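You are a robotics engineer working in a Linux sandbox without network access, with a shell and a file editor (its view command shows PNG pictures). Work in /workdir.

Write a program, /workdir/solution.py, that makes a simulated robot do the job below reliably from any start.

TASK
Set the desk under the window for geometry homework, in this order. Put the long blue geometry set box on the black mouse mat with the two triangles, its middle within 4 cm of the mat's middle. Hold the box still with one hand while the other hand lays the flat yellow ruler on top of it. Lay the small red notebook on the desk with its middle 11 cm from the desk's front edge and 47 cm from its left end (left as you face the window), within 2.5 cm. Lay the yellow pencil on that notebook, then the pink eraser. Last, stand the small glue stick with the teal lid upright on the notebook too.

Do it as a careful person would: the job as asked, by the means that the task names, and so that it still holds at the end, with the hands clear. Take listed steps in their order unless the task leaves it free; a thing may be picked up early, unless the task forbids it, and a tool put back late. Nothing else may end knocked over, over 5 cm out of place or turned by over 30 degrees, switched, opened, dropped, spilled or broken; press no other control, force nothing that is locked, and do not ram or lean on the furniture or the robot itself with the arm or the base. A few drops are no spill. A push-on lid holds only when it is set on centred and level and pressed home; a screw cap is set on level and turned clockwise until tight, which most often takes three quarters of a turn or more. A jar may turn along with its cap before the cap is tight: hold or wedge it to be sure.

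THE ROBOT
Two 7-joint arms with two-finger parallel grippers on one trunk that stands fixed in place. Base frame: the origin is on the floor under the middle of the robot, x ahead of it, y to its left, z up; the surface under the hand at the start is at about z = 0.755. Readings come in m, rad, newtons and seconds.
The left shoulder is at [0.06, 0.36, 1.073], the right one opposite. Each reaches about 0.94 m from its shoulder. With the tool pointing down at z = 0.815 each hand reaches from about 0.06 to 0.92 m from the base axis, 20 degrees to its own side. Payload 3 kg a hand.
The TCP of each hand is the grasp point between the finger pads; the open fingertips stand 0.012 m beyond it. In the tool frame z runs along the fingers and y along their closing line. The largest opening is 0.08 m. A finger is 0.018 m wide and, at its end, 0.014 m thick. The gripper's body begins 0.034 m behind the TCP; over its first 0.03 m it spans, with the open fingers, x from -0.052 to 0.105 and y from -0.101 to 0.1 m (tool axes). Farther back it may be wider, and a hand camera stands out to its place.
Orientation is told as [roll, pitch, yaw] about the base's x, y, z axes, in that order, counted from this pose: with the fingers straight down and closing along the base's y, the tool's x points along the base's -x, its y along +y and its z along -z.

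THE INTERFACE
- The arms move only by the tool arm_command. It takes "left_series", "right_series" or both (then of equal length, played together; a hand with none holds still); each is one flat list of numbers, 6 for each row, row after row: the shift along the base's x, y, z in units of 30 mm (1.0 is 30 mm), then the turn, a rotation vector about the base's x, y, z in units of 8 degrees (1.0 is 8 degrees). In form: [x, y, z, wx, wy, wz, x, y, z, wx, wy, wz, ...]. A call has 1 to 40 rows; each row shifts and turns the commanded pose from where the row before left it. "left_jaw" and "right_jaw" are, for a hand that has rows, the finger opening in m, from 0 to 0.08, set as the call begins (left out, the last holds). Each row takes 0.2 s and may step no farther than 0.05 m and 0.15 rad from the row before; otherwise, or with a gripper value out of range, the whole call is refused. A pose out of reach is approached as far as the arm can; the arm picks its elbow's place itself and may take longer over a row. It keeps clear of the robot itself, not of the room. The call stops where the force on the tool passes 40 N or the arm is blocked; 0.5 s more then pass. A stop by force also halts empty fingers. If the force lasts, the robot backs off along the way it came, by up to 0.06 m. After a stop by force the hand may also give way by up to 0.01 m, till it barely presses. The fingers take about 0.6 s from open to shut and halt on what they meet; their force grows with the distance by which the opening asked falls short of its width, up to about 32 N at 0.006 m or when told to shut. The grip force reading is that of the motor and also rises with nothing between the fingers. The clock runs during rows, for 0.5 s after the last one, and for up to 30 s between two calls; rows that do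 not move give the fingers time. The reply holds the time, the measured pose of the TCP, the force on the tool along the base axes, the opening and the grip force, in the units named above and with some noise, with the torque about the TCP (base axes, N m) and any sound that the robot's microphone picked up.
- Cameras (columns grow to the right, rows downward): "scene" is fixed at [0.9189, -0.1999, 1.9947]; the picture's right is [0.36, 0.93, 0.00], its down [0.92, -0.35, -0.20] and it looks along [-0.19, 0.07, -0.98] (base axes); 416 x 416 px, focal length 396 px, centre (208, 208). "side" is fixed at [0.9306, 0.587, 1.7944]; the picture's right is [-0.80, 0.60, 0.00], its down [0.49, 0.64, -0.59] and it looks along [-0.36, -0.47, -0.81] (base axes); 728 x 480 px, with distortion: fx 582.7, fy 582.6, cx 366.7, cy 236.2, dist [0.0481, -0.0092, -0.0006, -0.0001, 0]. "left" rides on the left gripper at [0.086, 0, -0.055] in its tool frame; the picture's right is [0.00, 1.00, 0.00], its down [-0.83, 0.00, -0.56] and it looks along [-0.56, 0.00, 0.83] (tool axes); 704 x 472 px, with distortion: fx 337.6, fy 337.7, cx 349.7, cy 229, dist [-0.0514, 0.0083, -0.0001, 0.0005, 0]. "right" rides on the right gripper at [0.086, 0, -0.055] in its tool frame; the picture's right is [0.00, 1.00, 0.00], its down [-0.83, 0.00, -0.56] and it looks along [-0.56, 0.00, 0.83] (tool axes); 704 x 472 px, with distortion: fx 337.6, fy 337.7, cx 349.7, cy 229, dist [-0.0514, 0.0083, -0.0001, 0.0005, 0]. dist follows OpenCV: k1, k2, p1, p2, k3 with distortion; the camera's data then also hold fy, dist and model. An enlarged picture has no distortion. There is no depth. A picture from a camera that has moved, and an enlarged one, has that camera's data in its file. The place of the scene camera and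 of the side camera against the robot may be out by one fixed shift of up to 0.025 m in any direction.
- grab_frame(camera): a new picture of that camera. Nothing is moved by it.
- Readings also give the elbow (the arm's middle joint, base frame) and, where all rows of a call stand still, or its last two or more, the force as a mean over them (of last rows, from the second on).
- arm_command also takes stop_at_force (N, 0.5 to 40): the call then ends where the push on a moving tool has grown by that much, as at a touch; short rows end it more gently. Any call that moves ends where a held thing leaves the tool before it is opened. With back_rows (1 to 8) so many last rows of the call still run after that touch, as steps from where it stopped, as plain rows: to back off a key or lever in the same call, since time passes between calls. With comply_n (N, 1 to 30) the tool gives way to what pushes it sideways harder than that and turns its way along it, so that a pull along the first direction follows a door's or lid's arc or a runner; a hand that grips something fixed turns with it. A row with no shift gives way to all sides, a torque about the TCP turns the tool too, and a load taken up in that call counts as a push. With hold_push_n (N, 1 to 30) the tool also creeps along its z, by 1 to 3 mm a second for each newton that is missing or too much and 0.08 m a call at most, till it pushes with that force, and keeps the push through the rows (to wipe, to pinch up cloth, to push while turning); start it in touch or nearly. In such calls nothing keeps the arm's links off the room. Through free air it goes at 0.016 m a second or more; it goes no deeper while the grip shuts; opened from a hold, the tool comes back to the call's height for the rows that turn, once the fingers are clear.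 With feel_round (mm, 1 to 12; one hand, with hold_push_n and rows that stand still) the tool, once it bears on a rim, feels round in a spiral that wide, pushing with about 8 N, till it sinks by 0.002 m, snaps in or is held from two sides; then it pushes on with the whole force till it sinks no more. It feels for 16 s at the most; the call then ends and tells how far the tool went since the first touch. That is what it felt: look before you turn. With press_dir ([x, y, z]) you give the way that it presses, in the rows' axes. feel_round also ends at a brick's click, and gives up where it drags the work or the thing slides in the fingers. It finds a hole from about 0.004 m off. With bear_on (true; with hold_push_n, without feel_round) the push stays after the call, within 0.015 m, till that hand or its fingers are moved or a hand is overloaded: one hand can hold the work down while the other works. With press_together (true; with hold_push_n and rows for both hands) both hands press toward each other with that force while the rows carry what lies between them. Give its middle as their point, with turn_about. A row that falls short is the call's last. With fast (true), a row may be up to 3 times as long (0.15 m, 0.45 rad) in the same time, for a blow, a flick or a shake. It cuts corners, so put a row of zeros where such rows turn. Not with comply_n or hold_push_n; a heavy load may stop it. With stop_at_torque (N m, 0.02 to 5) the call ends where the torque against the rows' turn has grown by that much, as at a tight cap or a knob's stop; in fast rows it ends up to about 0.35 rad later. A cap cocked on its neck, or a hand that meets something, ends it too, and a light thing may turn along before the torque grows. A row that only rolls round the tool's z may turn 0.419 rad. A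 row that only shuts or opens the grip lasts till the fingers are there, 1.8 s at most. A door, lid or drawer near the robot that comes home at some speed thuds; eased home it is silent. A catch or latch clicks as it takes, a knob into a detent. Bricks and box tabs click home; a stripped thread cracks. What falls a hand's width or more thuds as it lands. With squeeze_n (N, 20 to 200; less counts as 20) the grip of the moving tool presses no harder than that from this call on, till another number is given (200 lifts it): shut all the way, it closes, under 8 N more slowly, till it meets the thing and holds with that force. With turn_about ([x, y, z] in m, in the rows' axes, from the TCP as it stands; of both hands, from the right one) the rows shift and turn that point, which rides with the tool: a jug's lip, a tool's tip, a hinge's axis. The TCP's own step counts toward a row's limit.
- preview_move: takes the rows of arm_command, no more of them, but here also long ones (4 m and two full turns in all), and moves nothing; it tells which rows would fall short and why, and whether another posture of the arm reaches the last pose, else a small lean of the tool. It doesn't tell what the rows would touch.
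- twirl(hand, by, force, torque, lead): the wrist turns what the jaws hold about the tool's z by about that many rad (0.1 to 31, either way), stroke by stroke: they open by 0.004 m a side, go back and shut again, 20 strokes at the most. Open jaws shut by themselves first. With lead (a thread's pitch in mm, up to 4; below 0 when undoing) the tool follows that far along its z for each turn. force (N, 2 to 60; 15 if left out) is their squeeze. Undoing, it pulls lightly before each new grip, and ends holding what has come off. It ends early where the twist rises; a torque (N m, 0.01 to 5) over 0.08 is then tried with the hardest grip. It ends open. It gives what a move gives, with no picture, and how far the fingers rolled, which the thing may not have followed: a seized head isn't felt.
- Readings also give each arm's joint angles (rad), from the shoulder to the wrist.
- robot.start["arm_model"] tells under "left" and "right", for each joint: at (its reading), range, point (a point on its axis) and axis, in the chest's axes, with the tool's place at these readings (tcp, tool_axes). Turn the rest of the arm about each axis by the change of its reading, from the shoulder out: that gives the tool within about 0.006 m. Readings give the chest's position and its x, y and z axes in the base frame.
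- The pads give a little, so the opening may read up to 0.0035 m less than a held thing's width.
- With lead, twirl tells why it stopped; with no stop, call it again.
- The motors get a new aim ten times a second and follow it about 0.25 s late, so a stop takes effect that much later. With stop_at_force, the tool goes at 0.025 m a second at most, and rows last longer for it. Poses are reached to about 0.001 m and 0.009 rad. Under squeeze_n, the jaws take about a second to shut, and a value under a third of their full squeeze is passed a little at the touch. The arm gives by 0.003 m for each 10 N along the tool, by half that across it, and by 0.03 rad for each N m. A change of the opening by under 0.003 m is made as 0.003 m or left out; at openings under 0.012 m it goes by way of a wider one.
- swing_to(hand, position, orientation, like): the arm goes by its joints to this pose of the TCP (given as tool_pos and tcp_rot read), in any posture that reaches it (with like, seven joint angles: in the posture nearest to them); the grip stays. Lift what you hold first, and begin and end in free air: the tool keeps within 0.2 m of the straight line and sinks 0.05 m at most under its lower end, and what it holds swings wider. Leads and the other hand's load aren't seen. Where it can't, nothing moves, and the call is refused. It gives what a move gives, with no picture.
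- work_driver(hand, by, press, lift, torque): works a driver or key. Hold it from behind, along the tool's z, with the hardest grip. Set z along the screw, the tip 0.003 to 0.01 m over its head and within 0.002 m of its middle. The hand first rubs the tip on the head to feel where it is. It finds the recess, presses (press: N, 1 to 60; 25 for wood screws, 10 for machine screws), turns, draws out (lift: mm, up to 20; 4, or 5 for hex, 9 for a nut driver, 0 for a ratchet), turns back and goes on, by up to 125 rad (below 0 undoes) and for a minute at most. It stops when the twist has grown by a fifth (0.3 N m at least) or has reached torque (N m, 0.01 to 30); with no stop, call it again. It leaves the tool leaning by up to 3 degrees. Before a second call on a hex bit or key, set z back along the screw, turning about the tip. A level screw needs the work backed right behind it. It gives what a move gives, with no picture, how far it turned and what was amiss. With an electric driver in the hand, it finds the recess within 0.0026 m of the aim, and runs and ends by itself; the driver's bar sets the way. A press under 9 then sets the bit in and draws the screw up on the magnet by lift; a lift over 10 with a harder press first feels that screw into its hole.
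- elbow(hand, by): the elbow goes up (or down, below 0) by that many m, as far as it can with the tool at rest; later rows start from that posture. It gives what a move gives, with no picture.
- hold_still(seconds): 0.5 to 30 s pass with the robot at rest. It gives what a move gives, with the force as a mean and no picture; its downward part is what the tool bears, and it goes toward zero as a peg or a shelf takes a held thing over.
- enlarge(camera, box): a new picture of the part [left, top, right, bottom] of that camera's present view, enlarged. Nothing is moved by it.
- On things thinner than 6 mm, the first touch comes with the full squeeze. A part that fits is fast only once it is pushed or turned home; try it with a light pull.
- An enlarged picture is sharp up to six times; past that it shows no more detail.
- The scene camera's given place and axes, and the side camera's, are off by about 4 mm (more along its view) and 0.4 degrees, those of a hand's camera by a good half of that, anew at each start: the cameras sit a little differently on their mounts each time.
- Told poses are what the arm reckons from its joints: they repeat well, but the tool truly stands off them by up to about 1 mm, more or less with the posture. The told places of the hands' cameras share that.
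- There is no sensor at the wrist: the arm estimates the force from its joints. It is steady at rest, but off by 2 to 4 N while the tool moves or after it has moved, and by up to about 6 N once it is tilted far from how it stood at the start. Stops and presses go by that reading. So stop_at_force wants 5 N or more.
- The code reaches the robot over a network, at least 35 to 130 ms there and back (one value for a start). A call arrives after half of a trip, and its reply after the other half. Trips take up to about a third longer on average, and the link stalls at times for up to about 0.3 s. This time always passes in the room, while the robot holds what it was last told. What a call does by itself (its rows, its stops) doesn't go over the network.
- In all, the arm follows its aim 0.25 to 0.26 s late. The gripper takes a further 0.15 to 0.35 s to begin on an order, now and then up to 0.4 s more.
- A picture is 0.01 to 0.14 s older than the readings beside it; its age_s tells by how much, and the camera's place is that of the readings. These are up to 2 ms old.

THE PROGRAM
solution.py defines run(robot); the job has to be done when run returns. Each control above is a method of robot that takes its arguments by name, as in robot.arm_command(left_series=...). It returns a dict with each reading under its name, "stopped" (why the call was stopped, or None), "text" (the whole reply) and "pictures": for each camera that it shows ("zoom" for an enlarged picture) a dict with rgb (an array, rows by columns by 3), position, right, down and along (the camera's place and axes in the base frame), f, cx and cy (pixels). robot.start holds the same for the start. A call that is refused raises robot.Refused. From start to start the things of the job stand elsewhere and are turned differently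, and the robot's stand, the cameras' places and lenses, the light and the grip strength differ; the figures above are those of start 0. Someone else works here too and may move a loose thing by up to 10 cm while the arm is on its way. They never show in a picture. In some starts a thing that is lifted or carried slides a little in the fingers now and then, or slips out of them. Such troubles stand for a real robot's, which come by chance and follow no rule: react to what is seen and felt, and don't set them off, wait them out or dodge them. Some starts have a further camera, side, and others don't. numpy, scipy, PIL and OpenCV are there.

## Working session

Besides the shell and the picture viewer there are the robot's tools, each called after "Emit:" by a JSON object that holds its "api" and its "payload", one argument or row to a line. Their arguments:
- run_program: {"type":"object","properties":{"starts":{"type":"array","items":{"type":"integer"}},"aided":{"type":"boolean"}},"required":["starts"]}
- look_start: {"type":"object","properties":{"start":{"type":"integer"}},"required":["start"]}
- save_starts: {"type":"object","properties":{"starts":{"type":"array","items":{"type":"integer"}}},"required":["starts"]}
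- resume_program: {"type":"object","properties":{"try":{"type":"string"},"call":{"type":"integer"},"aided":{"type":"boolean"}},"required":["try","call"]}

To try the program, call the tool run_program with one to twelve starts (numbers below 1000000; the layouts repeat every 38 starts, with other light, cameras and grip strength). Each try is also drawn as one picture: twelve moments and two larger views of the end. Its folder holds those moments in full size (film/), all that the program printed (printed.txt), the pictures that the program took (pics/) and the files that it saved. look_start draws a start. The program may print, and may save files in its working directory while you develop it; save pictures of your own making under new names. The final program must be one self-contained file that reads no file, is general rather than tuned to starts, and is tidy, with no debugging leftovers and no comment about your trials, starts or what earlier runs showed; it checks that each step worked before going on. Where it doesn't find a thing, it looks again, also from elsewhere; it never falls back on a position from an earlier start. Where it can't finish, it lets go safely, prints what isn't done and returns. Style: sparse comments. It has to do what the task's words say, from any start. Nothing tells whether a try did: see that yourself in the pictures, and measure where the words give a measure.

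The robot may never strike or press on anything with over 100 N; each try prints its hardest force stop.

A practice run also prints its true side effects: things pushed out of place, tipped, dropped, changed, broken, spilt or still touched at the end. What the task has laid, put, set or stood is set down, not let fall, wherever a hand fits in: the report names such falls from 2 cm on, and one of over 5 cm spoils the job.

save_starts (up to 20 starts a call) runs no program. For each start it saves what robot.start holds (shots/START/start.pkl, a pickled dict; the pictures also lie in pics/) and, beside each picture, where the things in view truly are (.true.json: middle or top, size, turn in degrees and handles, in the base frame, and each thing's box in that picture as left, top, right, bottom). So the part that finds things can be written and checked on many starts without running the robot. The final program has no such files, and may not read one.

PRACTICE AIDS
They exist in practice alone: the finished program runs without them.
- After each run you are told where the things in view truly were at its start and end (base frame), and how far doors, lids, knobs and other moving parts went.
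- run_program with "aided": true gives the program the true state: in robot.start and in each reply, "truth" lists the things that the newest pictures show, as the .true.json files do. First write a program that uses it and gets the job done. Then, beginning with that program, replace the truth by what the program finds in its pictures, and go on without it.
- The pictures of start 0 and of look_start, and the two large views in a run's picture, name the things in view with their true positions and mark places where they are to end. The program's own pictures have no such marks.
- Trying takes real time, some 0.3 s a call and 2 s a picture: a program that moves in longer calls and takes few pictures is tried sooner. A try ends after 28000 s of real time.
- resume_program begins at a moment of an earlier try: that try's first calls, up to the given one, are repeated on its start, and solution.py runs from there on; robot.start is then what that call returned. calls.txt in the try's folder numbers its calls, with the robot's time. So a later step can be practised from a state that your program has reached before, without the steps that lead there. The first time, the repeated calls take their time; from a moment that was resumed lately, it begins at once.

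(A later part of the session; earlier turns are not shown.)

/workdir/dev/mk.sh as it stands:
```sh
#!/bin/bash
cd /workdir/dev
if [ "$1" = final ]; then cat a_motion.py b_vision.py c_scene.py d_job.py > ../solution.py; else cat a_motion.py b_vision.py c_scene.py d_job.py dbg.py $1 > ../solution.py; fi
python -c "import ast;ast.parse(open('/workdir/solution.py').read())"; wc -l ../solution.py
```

Emit:
{"api": "run_program", "payload": {
  "starts": [25,32,35,29,21,23],
  "aided": true
}}

```text
start 25: the program ran to its end; ended at 773 s after 297 calls; force stops 0; side effects: none; picture: runs/020_start25/film.png
truly, at the start (base frame, m): geometry set box middle [0.644, -0.491, 0.797], turned 105.0 degrees; mouse mat middle [0.77, -0.07, 0.756], turned -90.0 degrees; ruler middle [0.539, 0.003, 0.756], turned 74.0 degrees; notebook middle [0.61, 0.368, 0.81], turned 1.0 degrees; window desk top [0.79, -0.05, 0.755], turned -90.0 degrees; pencil middle [0.62, -0.12, 0.758], turned -90.0 degrees; big pink eraser middle [0.756, -0.509, 0.764], turned -104.0 degrees; glue stick middle [0.71, 0.13, 0.78], turned -90.0 degrees; workbook middle [0.649, 0.363, 0.798], turned -83.0 degrees; glue stick lid middle [0.71, 0.13, 0.812], turned -90.0 degrees; workbook middle [0.647, 0.367, 0.789], turned -84.0 degrees; workbook middle [0.652, 0.363, 0.781], turned -90.0 degrees; workbook middle [0.65, 0.367, 0.774], turned -86.0 degrees; workbook middle [0.653, 0.365, 0.767], turned -86.0 degrees; workbook middle [0.652, 0.364, 0.759], turned -83.0 degrees; earphone case middle [0.72, 0.365, 0.828], turned -85.0 degrees
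truly, at the end (base frame, m): geometry set box middle [0.767, -0.07, 0.8], turned 90.0 degrees; mouse mat middle [0.77, -0.07, 0.756], turned -90.0 degrees; ruler middle [0.767, -0.095, 0.844], turned 90.0 degrees; notebook middle [0.593, 0.069, 0.762], turned 0.0 degrees; window desk top [0.79, -0.05, 0.755], turned -90.0 degrees; pencil middle [0.537, 0.06, 0.758], turned -90.0 degrees; big pink eraser middle [0.756, -0.509, 0.764], turned -104.0 degrees; glue stick middle [0.536, -0.148, 0.78], turned 154.0 degrees; pen middle [0.55, -0.51, 0.759], turned -90.0 degrees; workbook middle [0.649, 0.362, 0.798], turned -83.0 degrees; workbook middle [0.647, 0.367, 0.789], turned -84.0 degrees; workbook middle [0.652, 0.362, 0.781], turned -90.0 degrees; workbook middle [0.65, 0.366, 0.774], turned -86.0 degrees; workbook middle [0.653, 0.365, 0.767], turned -86.0 degrees; workbook middle [0.652, 0.364, 0.759], turned -83.0 degrees; earphone case middle [0.72, 0.365, 0.828], turned -85.0 degrees
truly, parts that move: desk lamp head turns from 0 (shut) to 50 (open) degrees: 0.1 at the start, 0.1 to 0.1 on the way, 0.1 at the end; monitor power key slides from 0 (shut) to 2 (open) mm: -0 at the start, -0 to -0 on the way, -0 at the end; grey laptop lid turns from 0 (shut) to 110 (open) degrees: -0 at the start, -0 to -0 on the way, -0 at the end; desk lamp key slides from 0 (shut) to 2 (open) mm: -0 at the start, -0 to -0 on the way, -0 at the end
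Trying again: the box may have moved.
Trying again: SAB ('ruler', 'box', -0.03, 0.0, 45, 1).
Trying again: SAB ('pencil', 'notebook', 0, 0.056, 0, 0).
Not done: the pencil on the notebook, the eraser on the notebook, the glue stick on the notebook.

start 32: the program ran to its end; ended at 493 s after 196 calls; force stops 0; side effects: none; picture: runs/020_start32/film.png
truly, at the start (base frame, m): geometry set box middle [0.667, -0.53, 0.797], turned 88.0 degrees; mouse mat middle [0.77, -0.07, 0.756], turned -90.0 degrees; ruler middle [0.555, -0.074, 0.756], turned -86.0 degrees; notebook middle [0.61, 0.368, 0.81], turned 1.0 degrees; window desk top [0.79, -0.05, 0.755], turned -90.0 degrees; pencil middle [0.573, -0.247, 0.758], turned -26.0 degrees; big pink eraser middle [0.636, -0.364, 0.764], turned 152.0 degrees; glue stick middle [0.71, 0.13, 0.78], turned -90.0 degrees; glue stick lid middle [0.71, 0.13, 0.812], turned -90.0 degrees; earphone case middle [0.72, 0.365, 0.828], turned -85.0 degrees; workbook middle [0.649, 0.363, 0.798], turned -83.0 degrees; workbook middle [0.647, 0.367, 0.789], turned -84.0 degrees; workbook middle [0.652, 0.363, 0.781], turned -90.0 degrees; workbook middle [0.65, 0.367, 0.774], turned -86.0 degrees; workbook middle [0.653, 0.365, 0.767], turned -86.0 degrees; workbook middle [0.652, 0.364, 0.759], turned -83.0 degrees
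truly, at the end (base frame, m): geometry set box middle [0.777, -0.069, 0.8], turned 91.0 degrees; mouse mat middle [0.77, -0.07, 0.756], turned -90.0 degrees; ruler middle [0.776, -0.096, 0.844], turned -90.0 degrees; notebook middle [0.593, 0.071, 0.762], turned 0.0 degrees; window desk top [0.79, -0.05, 0.755], turned -90.0 degrees; pencil middle [0.567, 0.064, 0.772], turned -89.0 degrees; big pink eraser middle [0.618, 0.044, 0.777], turned -90.0 degrees; glue stick middle [0.61, 0.112, 0.794], turned -105.0 degrees; pen middle [0.55, -0.51, 0.759], turned -90.0 degrees; workbook middle [0.649, 0.362, 0.798], turned -83.0 degrees; workbook middle [0.647, 0.367, 0.789], turned -84.0 degrees; workbook middle [0.652, 0.362, 0.781], turned -90.0 degrees; workbook middle [0.65, 0.366, 0.774], turned -86.0 degrees; workbook middle [0.653, 0.365, 0.767], turned -86.0 degrees; workbook middle [0.652, 0.364, 0.759], turned -83.0 degrees; earphone case middle [0.72, 0.365, 0.828], turned -85.0 degrees
truly, parts that move: desk lamp head turns from 0 (shut) to 50 (open) degrees: 0.1 at the start, 0.1 to 0.1 on the way, 0.1 at the end; monitor power key slides from 0 (shut) to 2 (open) mm: -0 at the start, -0 to -0 on the way, -0 at the end; grey laptop lid turns from 0 (shut) to 110 (open) degrees: -0 at the start, -0 to -0 on the way, -0 at the end; desk lamp key slides from 0 (shut) to 2 (open) mm: -0 at the start, -0 to -0 on the way, -0 at the end; hand fan rotor turns from 0 (shut) to 360 (open) degrees: -0 at the start, -0 to -0 on the way, -0 at the end
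Trying again: SAB ('ruler', 'box', -0.01, 0.008, 8, 1).
Trying again: SAB ('eraser', 'notebook', -0.09, 0, 90, 0).
The desk is set.

start 35: the program ran to its end; ended at 420 s after 165 calls; force stops 0; side effects: none; picture: runs/020_start35/film.png
truly, at the start (base frame, m): geometry set box middle [0.685, -0.539, 0.797], turned -81.0 degrees; mouse mat middle [0.77, -0.07, 0.756], turned -90.0 degrees; ruler middle [0.555, 0.023, 0.756], turned -179.0 degrees; notebook middle [0.61, 0.368, 0.81], turned 1.0 degrees; window desk top [0.79, -0.05, 0.755], turned -90.0 degrees; pencil middle [0.62, -0.12, 0.758], turned -90.0 degrees; big pink eraser middle [0.56, -0.408, 0.764], turned -1.0 degrees; glue stick middle [0.71, 0.13, 0.78], turned -90.0 degrees; glue stick lid middle [0.71, 0.13, 0.812], turned -90.0 degrees; workbook middle [0.649, 0.363, 0.798], turned -83.0 degrees; earphone case middle [0.72, 0.365, 0.828], turned -85.0 degrees; workbook middle [0.647, 0.367, 0.789], turned -84.0 degrees; workbook middle [0.652, 0.363, 0.781], turned -90.0 degrees; workbook middle [0.65, 0.367, 0.774], turned -86.0 degrees; workbook middle [0.653, 0.365, 0.767], turned -86.0 degrees; workbook middle [0.652, 0.364, 0.759], turned -83.0 degrees
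truly, at the end (base frame, m): geometry set box middle [0.77, -0.07, 0.8], turned -90.0 degrees; mouse mat middle [0.77, -0.07, 0.756], turned -90.0 degrees; ruler middle [0.767, -0.093, 0.844], turned -91.0 degrees; notebook middle [0.588, 0.07, 0.762], turned 0.0 degrees; window desk top [0.79, -0.05, 0.755], turned -90.0 degrees; pencil middle [0.557, 0.063, 0.772], turned -89.0 degrees; big pink eraser middle [0.609, 0.043, 0.777], turned 91.0 degrees; glue stick middle [0.599, 0.107, 0.794], turned -100.0 degrees; pen middle [0.55, -0.507, 0.759], turned -90.0 degrees; workbook middle [0.649, 0.362, 0.798], turned -83.0 degrees; workbook middle [0.647, 0.367, 0.789], turned -84.0 degrees; workbook middle [0.652, 0.362, 0.781], turned -90.0 degrees; workbook middle [0.65, 0.366, 0.774], turned -86.0 degrees; workbook middle [0.653, 0.365, 0.767], turned -86.0 degrees; workbook middle [0.652, 0.364, 0.759], turned -83.0 degrees; earphone case middle [0.72, 0.365, 0.828], turned -85.0 degrees
truly, parts that move: desk lamp head turns from 0 (shut) to 50 (open) degrees: 0.1 at the start, 0.1 to 0.1 on the way, 0.1 at the end; monitor power key slides from 0 (shut) to 2 (open) mm: -0 at the start, -0 to -0 on the way, -0 at the end; grey laptop lid turns from 0 (shut) to 110 (open) degrees: -0 at the start, -0 to -0 on the way, -0 at the end; desk lamp key slides from 0 (shut) to 2 (open) mm: -0 at the start, -0 to -0 on the way, -0 at the end; hand fan rotor turns from 0 (shut) to 360 (open) degrees: -0 at the start, -0 to -0 on the way, -0 at the end
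Trying again: SAB ('ruler', 'pencil', 0, 0.028, 0, 0).
Trying again: SAB ('eraser', 'notebook', -0.068, -0.01, 0, 1).
The desk is set.

start 29: the program ran to its end; ended at 414 s after 160 calls; force stops 0; side effects: none; picture: runs/020_start29/film.png
truly, at the start (base frame, m): geometry set box middle [0.637, -0.505, 0.797], turned 83.0 degrees; mouse mat middle [0.77, -0.12, 0.756], turned -90.0 degrees; ruler middle [0.572, 0.015, 0.756], turned -11.0 degrees; notebook middle [0.61, 0.318, 0.81], turned 1.0 degrees; window desk top [0.79, -0.1, 0.755], turned -90.0 degrees; pencil middle [0.62, -0.17, 0.758], turned -90.0 degrees; big pink eraser middle [0.787, -0.373, 0.764], turned 41.0 degrees; glue stick middle [0.71, 0.08, 0.78], turned -90.0 degrees; workbook middle [0.649, 0.313, 0.798], turned -83.0 degrees; earphone case middle [0.72, 0.315, 0.828], turned -85.0 degrees; workbook middle [0.647, 0.317, 0.789], turned -84.0 degrees; workbook middle [0.652, 0.312, 0.781], turned -90.0 degrees; workbook middle [0.65, 0.316, 0.774], turned -86.0 degrees; workbook middle [0.653, 0.315, 0.767], turned -86.0 degrees; workbook middle [0.652, 0.313, 0.759], turned -83.0 degrees; glue stick lid middle [0.71, 0.08, 0.812], turned -90.0 degrees
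truly, at the end (base frame, m): geometry set box middle [0.769, -0.118, 0.8], turned 91.0 degrees; mouse mat middle [0.77, -0.12, 0.756], turned -90.0 degrees; ruler middle [0.766, -0.156, 0.844], turned -90.0 degrees; notebook middle [0.593, 0.02, 0.762], turned 0.0 degrees; window desk top [0.79, -0.1, 0.755], turned -90.0 degrees; pencil middle [0.562, 0.003, 0.772], turned -90.0 degrees; big pink eraser middle [0.614, -0.003, 0.777], turned 90.0 degrees; glue stick middle [0.605, 0.055, 0.794], turned -101.0 degrees; pen middle [0.55, -0.56, 0.759], turned -90.0 degrees; workbook middle [0.649, 0.312, 0.798], turned -83.0 degrees; workbook middle [0.647, 0.317, 0.789], turned -84.0 degrees; workbook middle [0.652, 0.312, 0.781], turned -90.0 degrees; workbook middle [0.65, 0.316, 0.774], turned -86.0 degrees; workbook middle [0.653, 0.315, 0.767], turned -86.0 degrees; workbook middle [0.652, 0.313, 0.759], turned -83.0 degrees
truly, parts that move: desk lamp head turns from 0 (shut) to 50 (open) degrees: 0.1 at the start, 0.1 to 0.1 on the way, 0.1 at the end; monitor power key slides from 0 (shut) to 2 (open) mm: -0 at the start, -0 to -0 on the way, -0 at the end; grey laptop lid turns from 0 (shut) to 110 (open) degrees: -0 at the start, -0 to -0 on the way, -0 at the end; desk lamp key slides from 0 (shut) to 2 (open) mm: -0 at the start, -0 to -0 on the way, -0 at the end; hand fan rotor turns from 0 (shut) to 360 (open) degrees: -0 at the start, -0 to -0 on the way, -0 at the end
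Trying again: SAB ('ruler', 'pencil', 0, 0.0, 35, 1).
Trying again: SAB ('pencil', 'notebook', -0.07, 0, 20, 1).
The desk is set.

start 21: the program ran to its end; ended at 672 s after 268 calls; force stops 0; side effects: mouse mat was pushed out of place; picture: runs/020_start21/film.png
truly, at the start (base frame, m): geometry set box middle [0.651, -0.495, 0.797], turned 108.0 degrees; mouse mat middle [0.72, -0.07, 0.756], turned -90.0 degrees; ruler middle [0.491, 0.059, 0.756], turned 79.0 degrees; notebook middle [0.56, 0.368, 0.81], turned 1.0 degrees; window desk top [0.74, -0.05, 0.755], turned -90.0 degrees; pencil middle [0.538, -0.124, 0.758], turned -142.0 degrees; big pink eraser middle [0.721, -0.269, 0.764], turned 89.0 degrees; glue stick middle [0.66, 0.13, 0.78], turned -90.0 degrees; glue stick lid middle [0.66, 0.13, 0.812], turned -90.0 degrees; earphone case middle [0.67, 0.365, 0.828], turned -85.0 degrees; desk lamp head middle [0.895, 0.112, 1.247], turned to 0.1 degrees (shut 0.0, open 50.0); workbook middle [0.599, 0.363, 0.798], turned -83.0 degrees; workbook middle [0.597, 0.367, 0.789], turned -84.0 degrees; workbook middle [0.602, 0.362, 0.781], turned -90.0 degrees; workbook middle [0.6, 0.366, 0.774], turned -86.0 degrees; workbook middle [0.603, 0.365, 0.767], turned -86.0 degrees
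truly, at the end (base frame, m): geometry set box middle [0.712, 0.002, 0.8], turned 82.0 degrees; mouse mat middle [0.7, 0.001, 0.756], turned -102.0 degrees; ruler middle [0.709, -0.022, 0.844], turned 82.0 degrees; notebook middle [0.546, 0.066, 0.762], turned -1.0 degrees; window desk top [0.74, -0.05, 0.755], turned -90.0 degrees; pencil middle [0.52, 0.055, 0.772], turned -89.0 degrees; big pink eraser middle [0.574, 0.033, 0.777], turned 91.0 degrees; glue stick middle [0.56, 0.103, 0.794], turned -162.0 degrees; pen middle [0.5, -0.51, 0.759], turned -90.0 degrees; workbook middle [0.599, 0.362, 0.798], turned -83.0 degrees; workbook middle [0.597, 0.367, 0.789], turned -84.0 degrees; workbook middle [0.602, 0.362, 0.781], turned -90.0 degrees; workbook middle [0.6, 0.366, 0.774], turned -86.0 degrees; workbook middle [0.603, 0.365, 0.767], turned -86.0 degrees; workbook middle [0.602, 0.363, 0.759], turned -83.0 degrees; earphone case middle [0.67, 0.365, 0.828], turned -85.0 degrees
truly, parts that move: desk lamp head turns from 0 (shut) to 50 (open) degrees: 0.1 at the start, 0.1 to 0.1 on the way, 0.1 at the end; monitor power key slides from 0 (shut) to 2 (open) mm: -0 at the start, -0 to -0 on the way, -0 at the end; grey laptop lid turns from 0 (shut) to 110 (open) degrees: -0 at the start, -0 to -0 on the way, -0 at the end; desk lamp key slides from 0 (shut) to 2 (open) mm: -0 at the start, -0 to -0 on the way, -0 at the end; hand fan rotor turns from 0 (shut) to 360 (open) degrees: -0 at the start, -0 to -0 on the way, -0 at the end
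Trying again: SAB ('ruler', 'box', -0.02, 0.062, 0, 0).
Trying again: SAB ('eraser', 'notebook', 0, 0.02, 10, 1).
Trying again: the glue slipped out.
The desk is set.

start 23: the program ran to its end; ended at 430 s after 173 calls; force stops 0; side effects: none; picture: runs/020_start23/film.png
truly, at the start (base frame, m): geometry set box middle [0.691, -0.241, 0.797], turned -9.0 degrees; mouse mat middle [0.77, -0.02, 0.756], turned -90.0 degrees; ruler middle [0.572, 0.002, 0.756], turned -95.0 degrees; notebook middle [0.61, 0.418, 0.81], turned 1.0 degrees; window desk top [0.79, 0.0, 0.755], turned -90.0 degrees; pencil middle [0.62, -0.07, 0.758], turned -90.0 degrees; big pink eraser middle [0.624, -0.449, 0.764], turned 59.0 degrees; glue stick middle [0.71, 0.18, 0.78], turned -90.0 degrees; glue stick lid middle [0.71, 0.18, 0.812], turned -90.0 degrees; earphone case middle [0.72, 0.415, 0.828], turned -85.0 degrees; workbook middle [0.649, 0.413, 0.798], turned -83.0 degrees; workbook middle [0.647, 0.417, 0.789], turned -84.0 degrees; workbook middle [0.652, 0.412, 0.781], turned -90.0 degrees; workbook middle [0.65, 0.416, 0.774], turned -86.0 degrees; workbook middle [0.653, 0.415, 0.767], turned -86.0 degrees; workbook middle [0.652, 0.413, 0.759], turned -83.0 degrees
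truly, at the end (base frame, m): geometry set box middle [0.768, -0.017, 0.8], turned 90.0 degrees; mouse mat middle [0.77, -0.02, 0.756], turned -90.0 degrees; ruler middle [0.767, -0.047, 0.844], turned -90.0 degrees; notebook middle [0.597, 0.114, 0.762], turned -1.0 degrees; window desk top [0.79, 0.0, 0.755], turned -90.0 degrees; pencil middle [0.566, 0.107, 0.772], turned -90.0 degrees; big pink eraser middle [0.615, 0.087, 0.777], turned 89.0 degrees; glue stick middle [0.608, 0.146, 0.794], turned -173.0 degrees; pen middle [0.55, -0.46, 0.759], turned -90.0 degrees; workbook middle [0.649, 0.412, 0.798], turned -83.0 degrees; workbook middle [0.647, 0.417, 0.789], turned -84.0 degrees; workbook middle [0.652, 0.412, 0.781], turned -90.0 degrees; workbook middle [0.65, 0.416, 0.774], turned -86.0 degrees; workbook middle [0.653, 0.415, 0.767], turned -86.0 degrees; workbook middle [0.652, 0.413, 0.759], turned -83.0 degrees; earphone case middle [0.72, 0.415, 0.828], turned -85.0 degrees
truly, parts that move: desk lamp head turns from 0 (shut) to 50 (open) degrees: 0.1 at the start, 0.1 to 0.1 on the way, 0.1 at the end; monitor power key slides from 0 (shut) to 2 (open) mm: -0 at the start, -0 to -0 on the way, -0 at the end; grey laptop lid turns from 0 (shut) to 110 (open) degrees: -0 at the start, -0 to -0 on the way, -0 at the end; desk lamp key slides from 0 (shut) to 2 (open) mm: -0 at the start, -0 to -0 on the way, -0 at the end; hand fan rotor turns from 0 (shut) to 360 (open) degrees: -0 at the start, -0 to -0 on the way, -0 at the end
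Trying again: SAB ('ruler', 'pencil', 0.02, 0.004, 3, 1).
Trying again: SAB ('glue', 'notebook', 0.03, -0.067, 0, 0).
The desk is set.
```

```bash
cd /workdir/dev; ./mk.sh final >/dev/null; sed -n "/SAB ('pencil/,\$p" ../runs/020_start25/log.txt | grep -v "pic \|view/travel\|park/" | cut -c1-170 | head -40; echo ......; sed -n "/SAB ('ruler/,/== done ruler/p" ../runs/020_start21/log.txt | grep -v "pic \|view/travel\|park/\|near " | cut -c1-200 | head -70
```

```text
 273.3 !! Trying again: SAB ('pencil', 'notebook', 0, 0.056, 0, 0).
 275.6    let_go/jaws right [0.5365, 0.0673, 0.7844] [0.0, -0.0, 90.0] F [-0.9, -0.2, 0.9] w 0.0323 0.0 
 278.0    see_to/let_go right [0.5356, 0.0668, 0.9297] [0.0, -0.0, 90.0] F [-0.3, 2.0, -0.5] w 0.0323 0.2 
 278.0 == step pencil 1
 282.4    truth pencil [0.62, -0.12, 0.758] -> [0.537, 0.06, 0.758] yaw -90.0 tilt 0
 282.4      spot pencil [0.534, 0.067] 90 z0.755 err [-3.0, 7.0] dz 0 q 0.89 x1.70
 282.4 grip None
 282.4 grip None
 282.4 !! make_room pencil
 282.4 !! set_aside pencil
 282.4 grip None
 282.4 grip None
 291.5      spot glue [0.71, 0.128] -26 z0.755 err [-0.0, -2.0] dz 0 q 1.00 x1.67
 291.5      spot pile [0.663, 0.239] 97 z0.755 err [14.0, -123.0] dz -38 q 0.34 x0.70
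 291.5      spot ruler [0.809, -0.146] 90 z0.758 err [42.0, -51.0] dz -85 q 0.38 x0.80
 291.5 !! set_aside glue
 291.5 grip (-86, 0, 0, 0.056, 0.025)
 297.8    pick/travel left [0.7089, 0.1281, 0.8581] [-0.0, 0.0, -86.0] F [-1.0, 0.6, 0.4] w 0.0558 0.1 
 297.8      near glue [0.708, 0.131] -57 z0.755 err [-2.0, 1.0] dz 0 q 1.00 shift [-3. -1.]
 297.8      near glue [0.708, 0.131] -54 z0.755 err [-2.0, 1.0] dz 0 q 1.00 shift [-0.2 -0.3]
 303.6    pick/touch_down left [0.7077, 0.1315, 0.7908] [-0.0, 0.0, -86.0] F [0.6, 1.0, 0.3] w 0.0558 0.2 
 306.8    clasp/jaws left [0.7076, 0.1315, 0.7908] [-0.0, 0.0, -86.0] F [0.8, 1.0, 0.2] w 0.0259 20.2 
 312.4    carry/move_loaded left [0.5342, -0.1477, 0.8257] [-0.0, 0.0, -90.0] F [0.0, -1.0, -1.4] w 0.0259 20.4 
 316.6    set_down/touch_down left [0.5345, -0.1478, 0.7911] [-0.0, 0.0, -90.0] F [-0.2, 0.1, 0.3] w 0.0259 20.4  STOP row 18 (left hand): touch; the commanded pose now l
 319.0    release/jaws left [0.5345, -0.1478, 0.7911] [-0.0, 0.0, -90.0] F [-0.3, -0.2, 0.3] w 0.0419 0.1 
 320.1    set_down/release left [0.5337, -0.147, 0.8453] [-0.0, 0.0, -90.0] F [0.9, 0.5, -0.8] w 0.0419 0.1 
 328.9    truth glue [0.71, 0.13, 0.78] -> [0.535, -0.15, 0.78] yaw -95.0 tilt 0
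 328.9      spot pencil [0.534, 0.067] 90 z0.755 err [-3.0, 7.0] dz 0 q 0.86 x1.65
 328.9 !! set_aside pencil
 328.9 grip None
 328.9 grip None
 328.9 == step pencil 2
 331.1      spot pencil [0.534, 0.067] 90 z0.755 err [-3.0, 7.0] dz 0 q 0.89 x1.70
 331.1 grip None
 331.1 grip None
 331.1 !! make_room pencil
 331.1 !! set_aside pencil
 331.1 grip None
 331.1 grip None
 341.3      spot glue [0.534, -0.152] -93 z0.755 err [-1.0, -2.0] dz 0 q 1.00 x1.67
......
 107.7 !! Trying again: SAB ('ruler', 'box', -0.02, 0.062, 0, 0).
 110.5    let_go/jaws right [0.6625, -0.1105, 0.8342] [-1.0, 0.0, 90.0] F [-3.0, -0.8, 4.7] w 0.0586 0.0  DRIFT [-0.0006, -0.001, 0.0037, -0.8021, 0.1719, 0.1086]
 112.1    see_to/let_go right [0.6633, -0.1112, 0.9267] [-0.0, 0.0, 90.0] F [-0.1, -0.3, 0.7] w 0.0589 0.0  DRIFT [0.0008, -0.0017, -0.0033, 0.6875, 0.2292, -0.006]
 112.1 == step ruler 1
 115.9    truth box [0.725, -0.067, 0.8] -> [0.728, -0.066, 0.8] yaw 90.0 tilt 0
 115.9    truth ruler [0.491, 0.059, 0.756] -> [0.665, -0.087, 0.759] yaw 89.0 tilt 0
 115.9      spot ruler [0.666, -0.087] 90 z0.758 err [1.0, 0.0] dz 0 q 0.56 x1.17
 115.9      spot pencil [0.651, -0.083] 89 z0.758 err [113.0, 41.0] dz 3 q 0.37 x0.71
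 115.9 grip None
 115.9 !! make_room ruler
 115.9 !! set_aside ruler
 115.9 grip None
 115.9 grip None
 119.2      spot box [0.728, -0.065] 90 z0.758 err [0.0, 1.0] dz 0 q 0.97 x2.31
 119.2      spot pencil [0.678, -0.088] 89 z0.758 err [140.0, 36.0] dz 3 q 0.34 x0.66
 119.2 !! set_aside box
 119.2 grip (90, 0, 0, 0.08, 0.086)
 123.9    pick/travel right [0.7281, -0.0663, 0.8826] [0.0, 0.0, 90.0] F [0.2, -0.5, 1.0] w 0.08 0.0 
 129.3    pick/touch_down right [0.7259, -0.0659, 0.8239] [0.0, 0.0, 90.0] F [-0.1, -0.9, 0.0] w 0.08 0.0 
 132.7    clasp/jaws right [0.726, -0.0661, 0.8241] [0.0, 0.0, 90.0] F [0.1, -0.7, 0.6] w 0.0491 14.6 
 136.1    carry/move_loaded right [0.485, -0.3274, 0.8489] [0.0, 0.0, 90.0] F [0.8, -0.7, -3.5] w 0.0491 14.6  DRIFT [-0.001, -0.0024, 0.0009, 0.0, 0.0, 0.1836]
 139.4    set_down/touch_down right [0.4858, -0.3245, 0.8208] [0.0, 0.0, 90.0] F [0.5, -0.6, -2.2] w 0.0491 14.6  STOP row 13 (right hand): touch; the commanded pose now  err [-0.0, 0.001, 0.006, 0.0,
 141.6    release/jaws right [0.4858, -0.3245, 0.8208] [0.0, 0.0, 90.0] F [0.5, -0.6, 0.7] w 0.0651 0.0 
 142.8    set_down/release right [0.4849, -0.324, 0.8754] [0.0, 0.0, 90.0] F [0.0, -0.2, 0.1] w 0.0651 0.1 
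 146.8    truth box [0.728, -0.066, 0.8] -> [0.486, -0.325, 0.797] yaw 90.0 tilt 0
 146.8      spot ruler [0.665, -0.087] 90 z0.758 err [-0.0, 0.0] dz 0 q 0.59 x1.22
 146.8 !! set_aside ruler
 146.8 grip (90, 0.025, 0, 0.052, 0.037)
 153.1    pick/travel right [0.6652, -0.111, 0.8018] [0.0, 0.0, 90.0] F [0.1, 0.2, 0.4] w 0.0521 0.2 
 157.4    pick/touch_down right [0.6621, -0.1115, 0.7702] [0.0, 0.0, 90.0] F [0.3, -0.6, 1.2] w 0.0521 0.0  STOP row 16 (right hand): touch; the commanded pose now  err [0.001, 0.0, 0.005, 0.115, 0.0,
 160.4    clasp/jaws right [0.6616, -0.1119, 0.7702] [0.0, 0.0, 90.0] F [0.5, -0.4, 1.1] w 0.0331 18.3 
 162.8    carry/move_loaded right [0.6463, -0.3496, 0.7952] [0.0, -0.0, 90.0] F [1.6, 0.0, 1.1] w 0.0331 18.3 
 166.5    set_down/touch_down right [0.6465, -0.3492, 0.7676] [0.0, 0.0, 90.0] F [-0.2, -0.1, 0.4] w 0.0331 17.9  STOP row 15 (right hand): touch; the commanded pose now  err [0.0, 0.001, 0.005, 0.0, 
 168.9    release/jaws right [0.6458, -0.3498, 0.7675] [0.0, 0.0, 90.0] F [0.4, -0.4, 0.3] w 0.0491 0.0 
 170.1    set_down/release right [0.6457, -0.3502, 0.8223] [0.0, 0.0, 90.0] F [0.0, -0.3, 0.5] w 0.0491 0.0 
 170.1 == step box 1
 174.3    truth ruler [0.665, -0.087, 0.759] -> [0.647, -0.324, 0.756] yaw 90.0 tilt 0
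 174.3      spot box [0.487, -0.322] 90 z0.755 err [1.0, 3.0] dz 0 q 0.87 x2.07
 174.3 grip (90, 0.025, 0, 0.052, 0.031)
 174.3 grip (39, 0, 0, 0.026, 0.006)
 174.3 grip (89, 0, 0, 0.044, 0.107)
 174.3 grip (-83, 0, 0, 0.056, 0.025)
 174.3 grip (90, 0, 0, 0.08, 0.327)
 178.7    pick/travel right [0.4877, -0.3221, 0.8799] [0.0, -0.0, 90.0] F [0.1, -0.8, 1.2] w 0.08 0.1 
 184.3    pick/touch_down right [0.4847, -0.3215, 0.821] [0.0, -0.0, 90.0] F [0.4, -0.8, 0.9] w 0.08 0.1 
 187.6    clasp/jaws right [0.4848, -0.3215, 0.8212] [0.0, -0.0, 90.0] F [0.1, -0.7, 0.6] w 0.0491 15.6 
 191.0    carry/move_loaded right [0.7241, -0.0647, 0.8539] [0.0, -0.0, 90.0] F [-0.8, 0.2, -3.5] w 0.0491 15.6 
 194.5    set_down/touch_down right [0.7236, -0.0649, 0.8243] [0.0, -0.0, 90.0] F [0.8, -0.3, -2.0] w 0.0491 15.7  STOP row 14 (right hand): touch; the commanded pose now  err [0.001, 0.0, 0.006, 0.17
 196.9    release/jaws right [0.7236, -0.0648, 0.8243] [0.0, -0.0, 90.0] F [0.8, -0.4, 1.0] w 0.0653 0.0 
 198.1    set_down/release right [0.7235, -0.0655, 0.8786] [0.0, -0.0, 90.0] F [0.4, -0.2, -0.5] w 0.0653 0.0 
 198.1 == step box 2
 202.1    truth box [0.486, -0.325, 0.797] -> [0.724, -0.068, 0.8] yaw 90.0 tilt 0
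 202.1      spot box [0.724, -0.066] 90 z0.758 err [0.0, 2.0] dz 0 q 0.95 x2.27
 202.1 == done box
 202.1 == step ruler 2
 205.2      spot ruler [0.648, -0.324] 90 z0.755 err [1.0, -0.0] dz 0 q 0.75 x1.56
 205.2 grip (90, 0.025, 0, 0.052, 0.031)
 211.0    pick/travel right [0.6469, -0.348, 0.7977] [-0.0, 0.0, 90.0] F [0.3, -0.4, 0.5] w 0.052 0.0 
 215.3    pick/touch_down right [0.6433, -0.3481, 0.7672] [0.0, 0.0, 90.0] F [0.1, -0.7, 1.6] w 0.052 0.0  STOP row 17 (right hand): touch; the commanded pose now  err [-0.001, 0.001, 0.005, 0.0, 0.11
 218.3    clasp/jaws right [0.6437, -0.3488, 0.7677] [-0.0, 0.0, 90.0] F [0.3, -0.6, 1.9] w 0.0331 17.5 
 220.4    carry/move_loaded right [0.5635, -0.2305, 0.8078] [0.0, 0.0, 90.0] F [0.5, -0.4, 0.7] w 0.0331 17.6 
 225.0    lay_ruler/travel left [0.7241, 0.0411, 0.8801] [0.0, -15.0, -90.0] F [-0.2, 3.1, 0.8] w 0.08 0.1 
 229.2    see_to/lay_ruler left [0.7236, 0.0274, 0.8326] [0.0, -15.0, -90.0] F [0.9, 3.0, 0.8] w 0.08 0.1 
 232.6    clasp/jaws left [0.7235, 0.0275, 0.8327] [0.0, -15.0, -90.0] F [1.1, 2.7, 0.9] w 0.0491 15.2 
 235.4    carry/move_loaded right [0.7236, -0.1154, 0.9062] [0.0, 0.0, 90.0] F [0.4, -0.1, 0.4] w 0.0331 17.9 
 240.7    set_down/touch_down right [0.724, -0.1153, 0.8553] [0.0, 0.0, 90.0] F [-0.9, 0.2, 1.3] w 0.0331 16.9  STOP row 23 (right hand): touch; the commanded pose now  err [-0.0, 0.001, 0.005, 0.229,
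 243.1    release/jaws right [0.724, -0.1153, 0.8554] [0.0, 0.0, 90.0] F [-1.0, 0.3, 1.6] w 0.0491 0.1 
 244.3    set_down/release right [0.7239, -0.1154, 0.9101] [0.0, -0.0, 90.0] F [0.1, 0.6, 0.1] w 0.0491 0.1 
 246.1    see_to/lay_ruler right [0.6238, -0.2657, 0.9102] [0.0, -0.0, 90.0] F [-0.1, 0.0, 0.7] w 0.0491 0.1 
 248.3    release/jaws left [0.7236, 0.0275, 0.8327] [0.0, -15.0, -90.0] F [0.7, 3.2, 1.8] w 0.0651 0.0 
```

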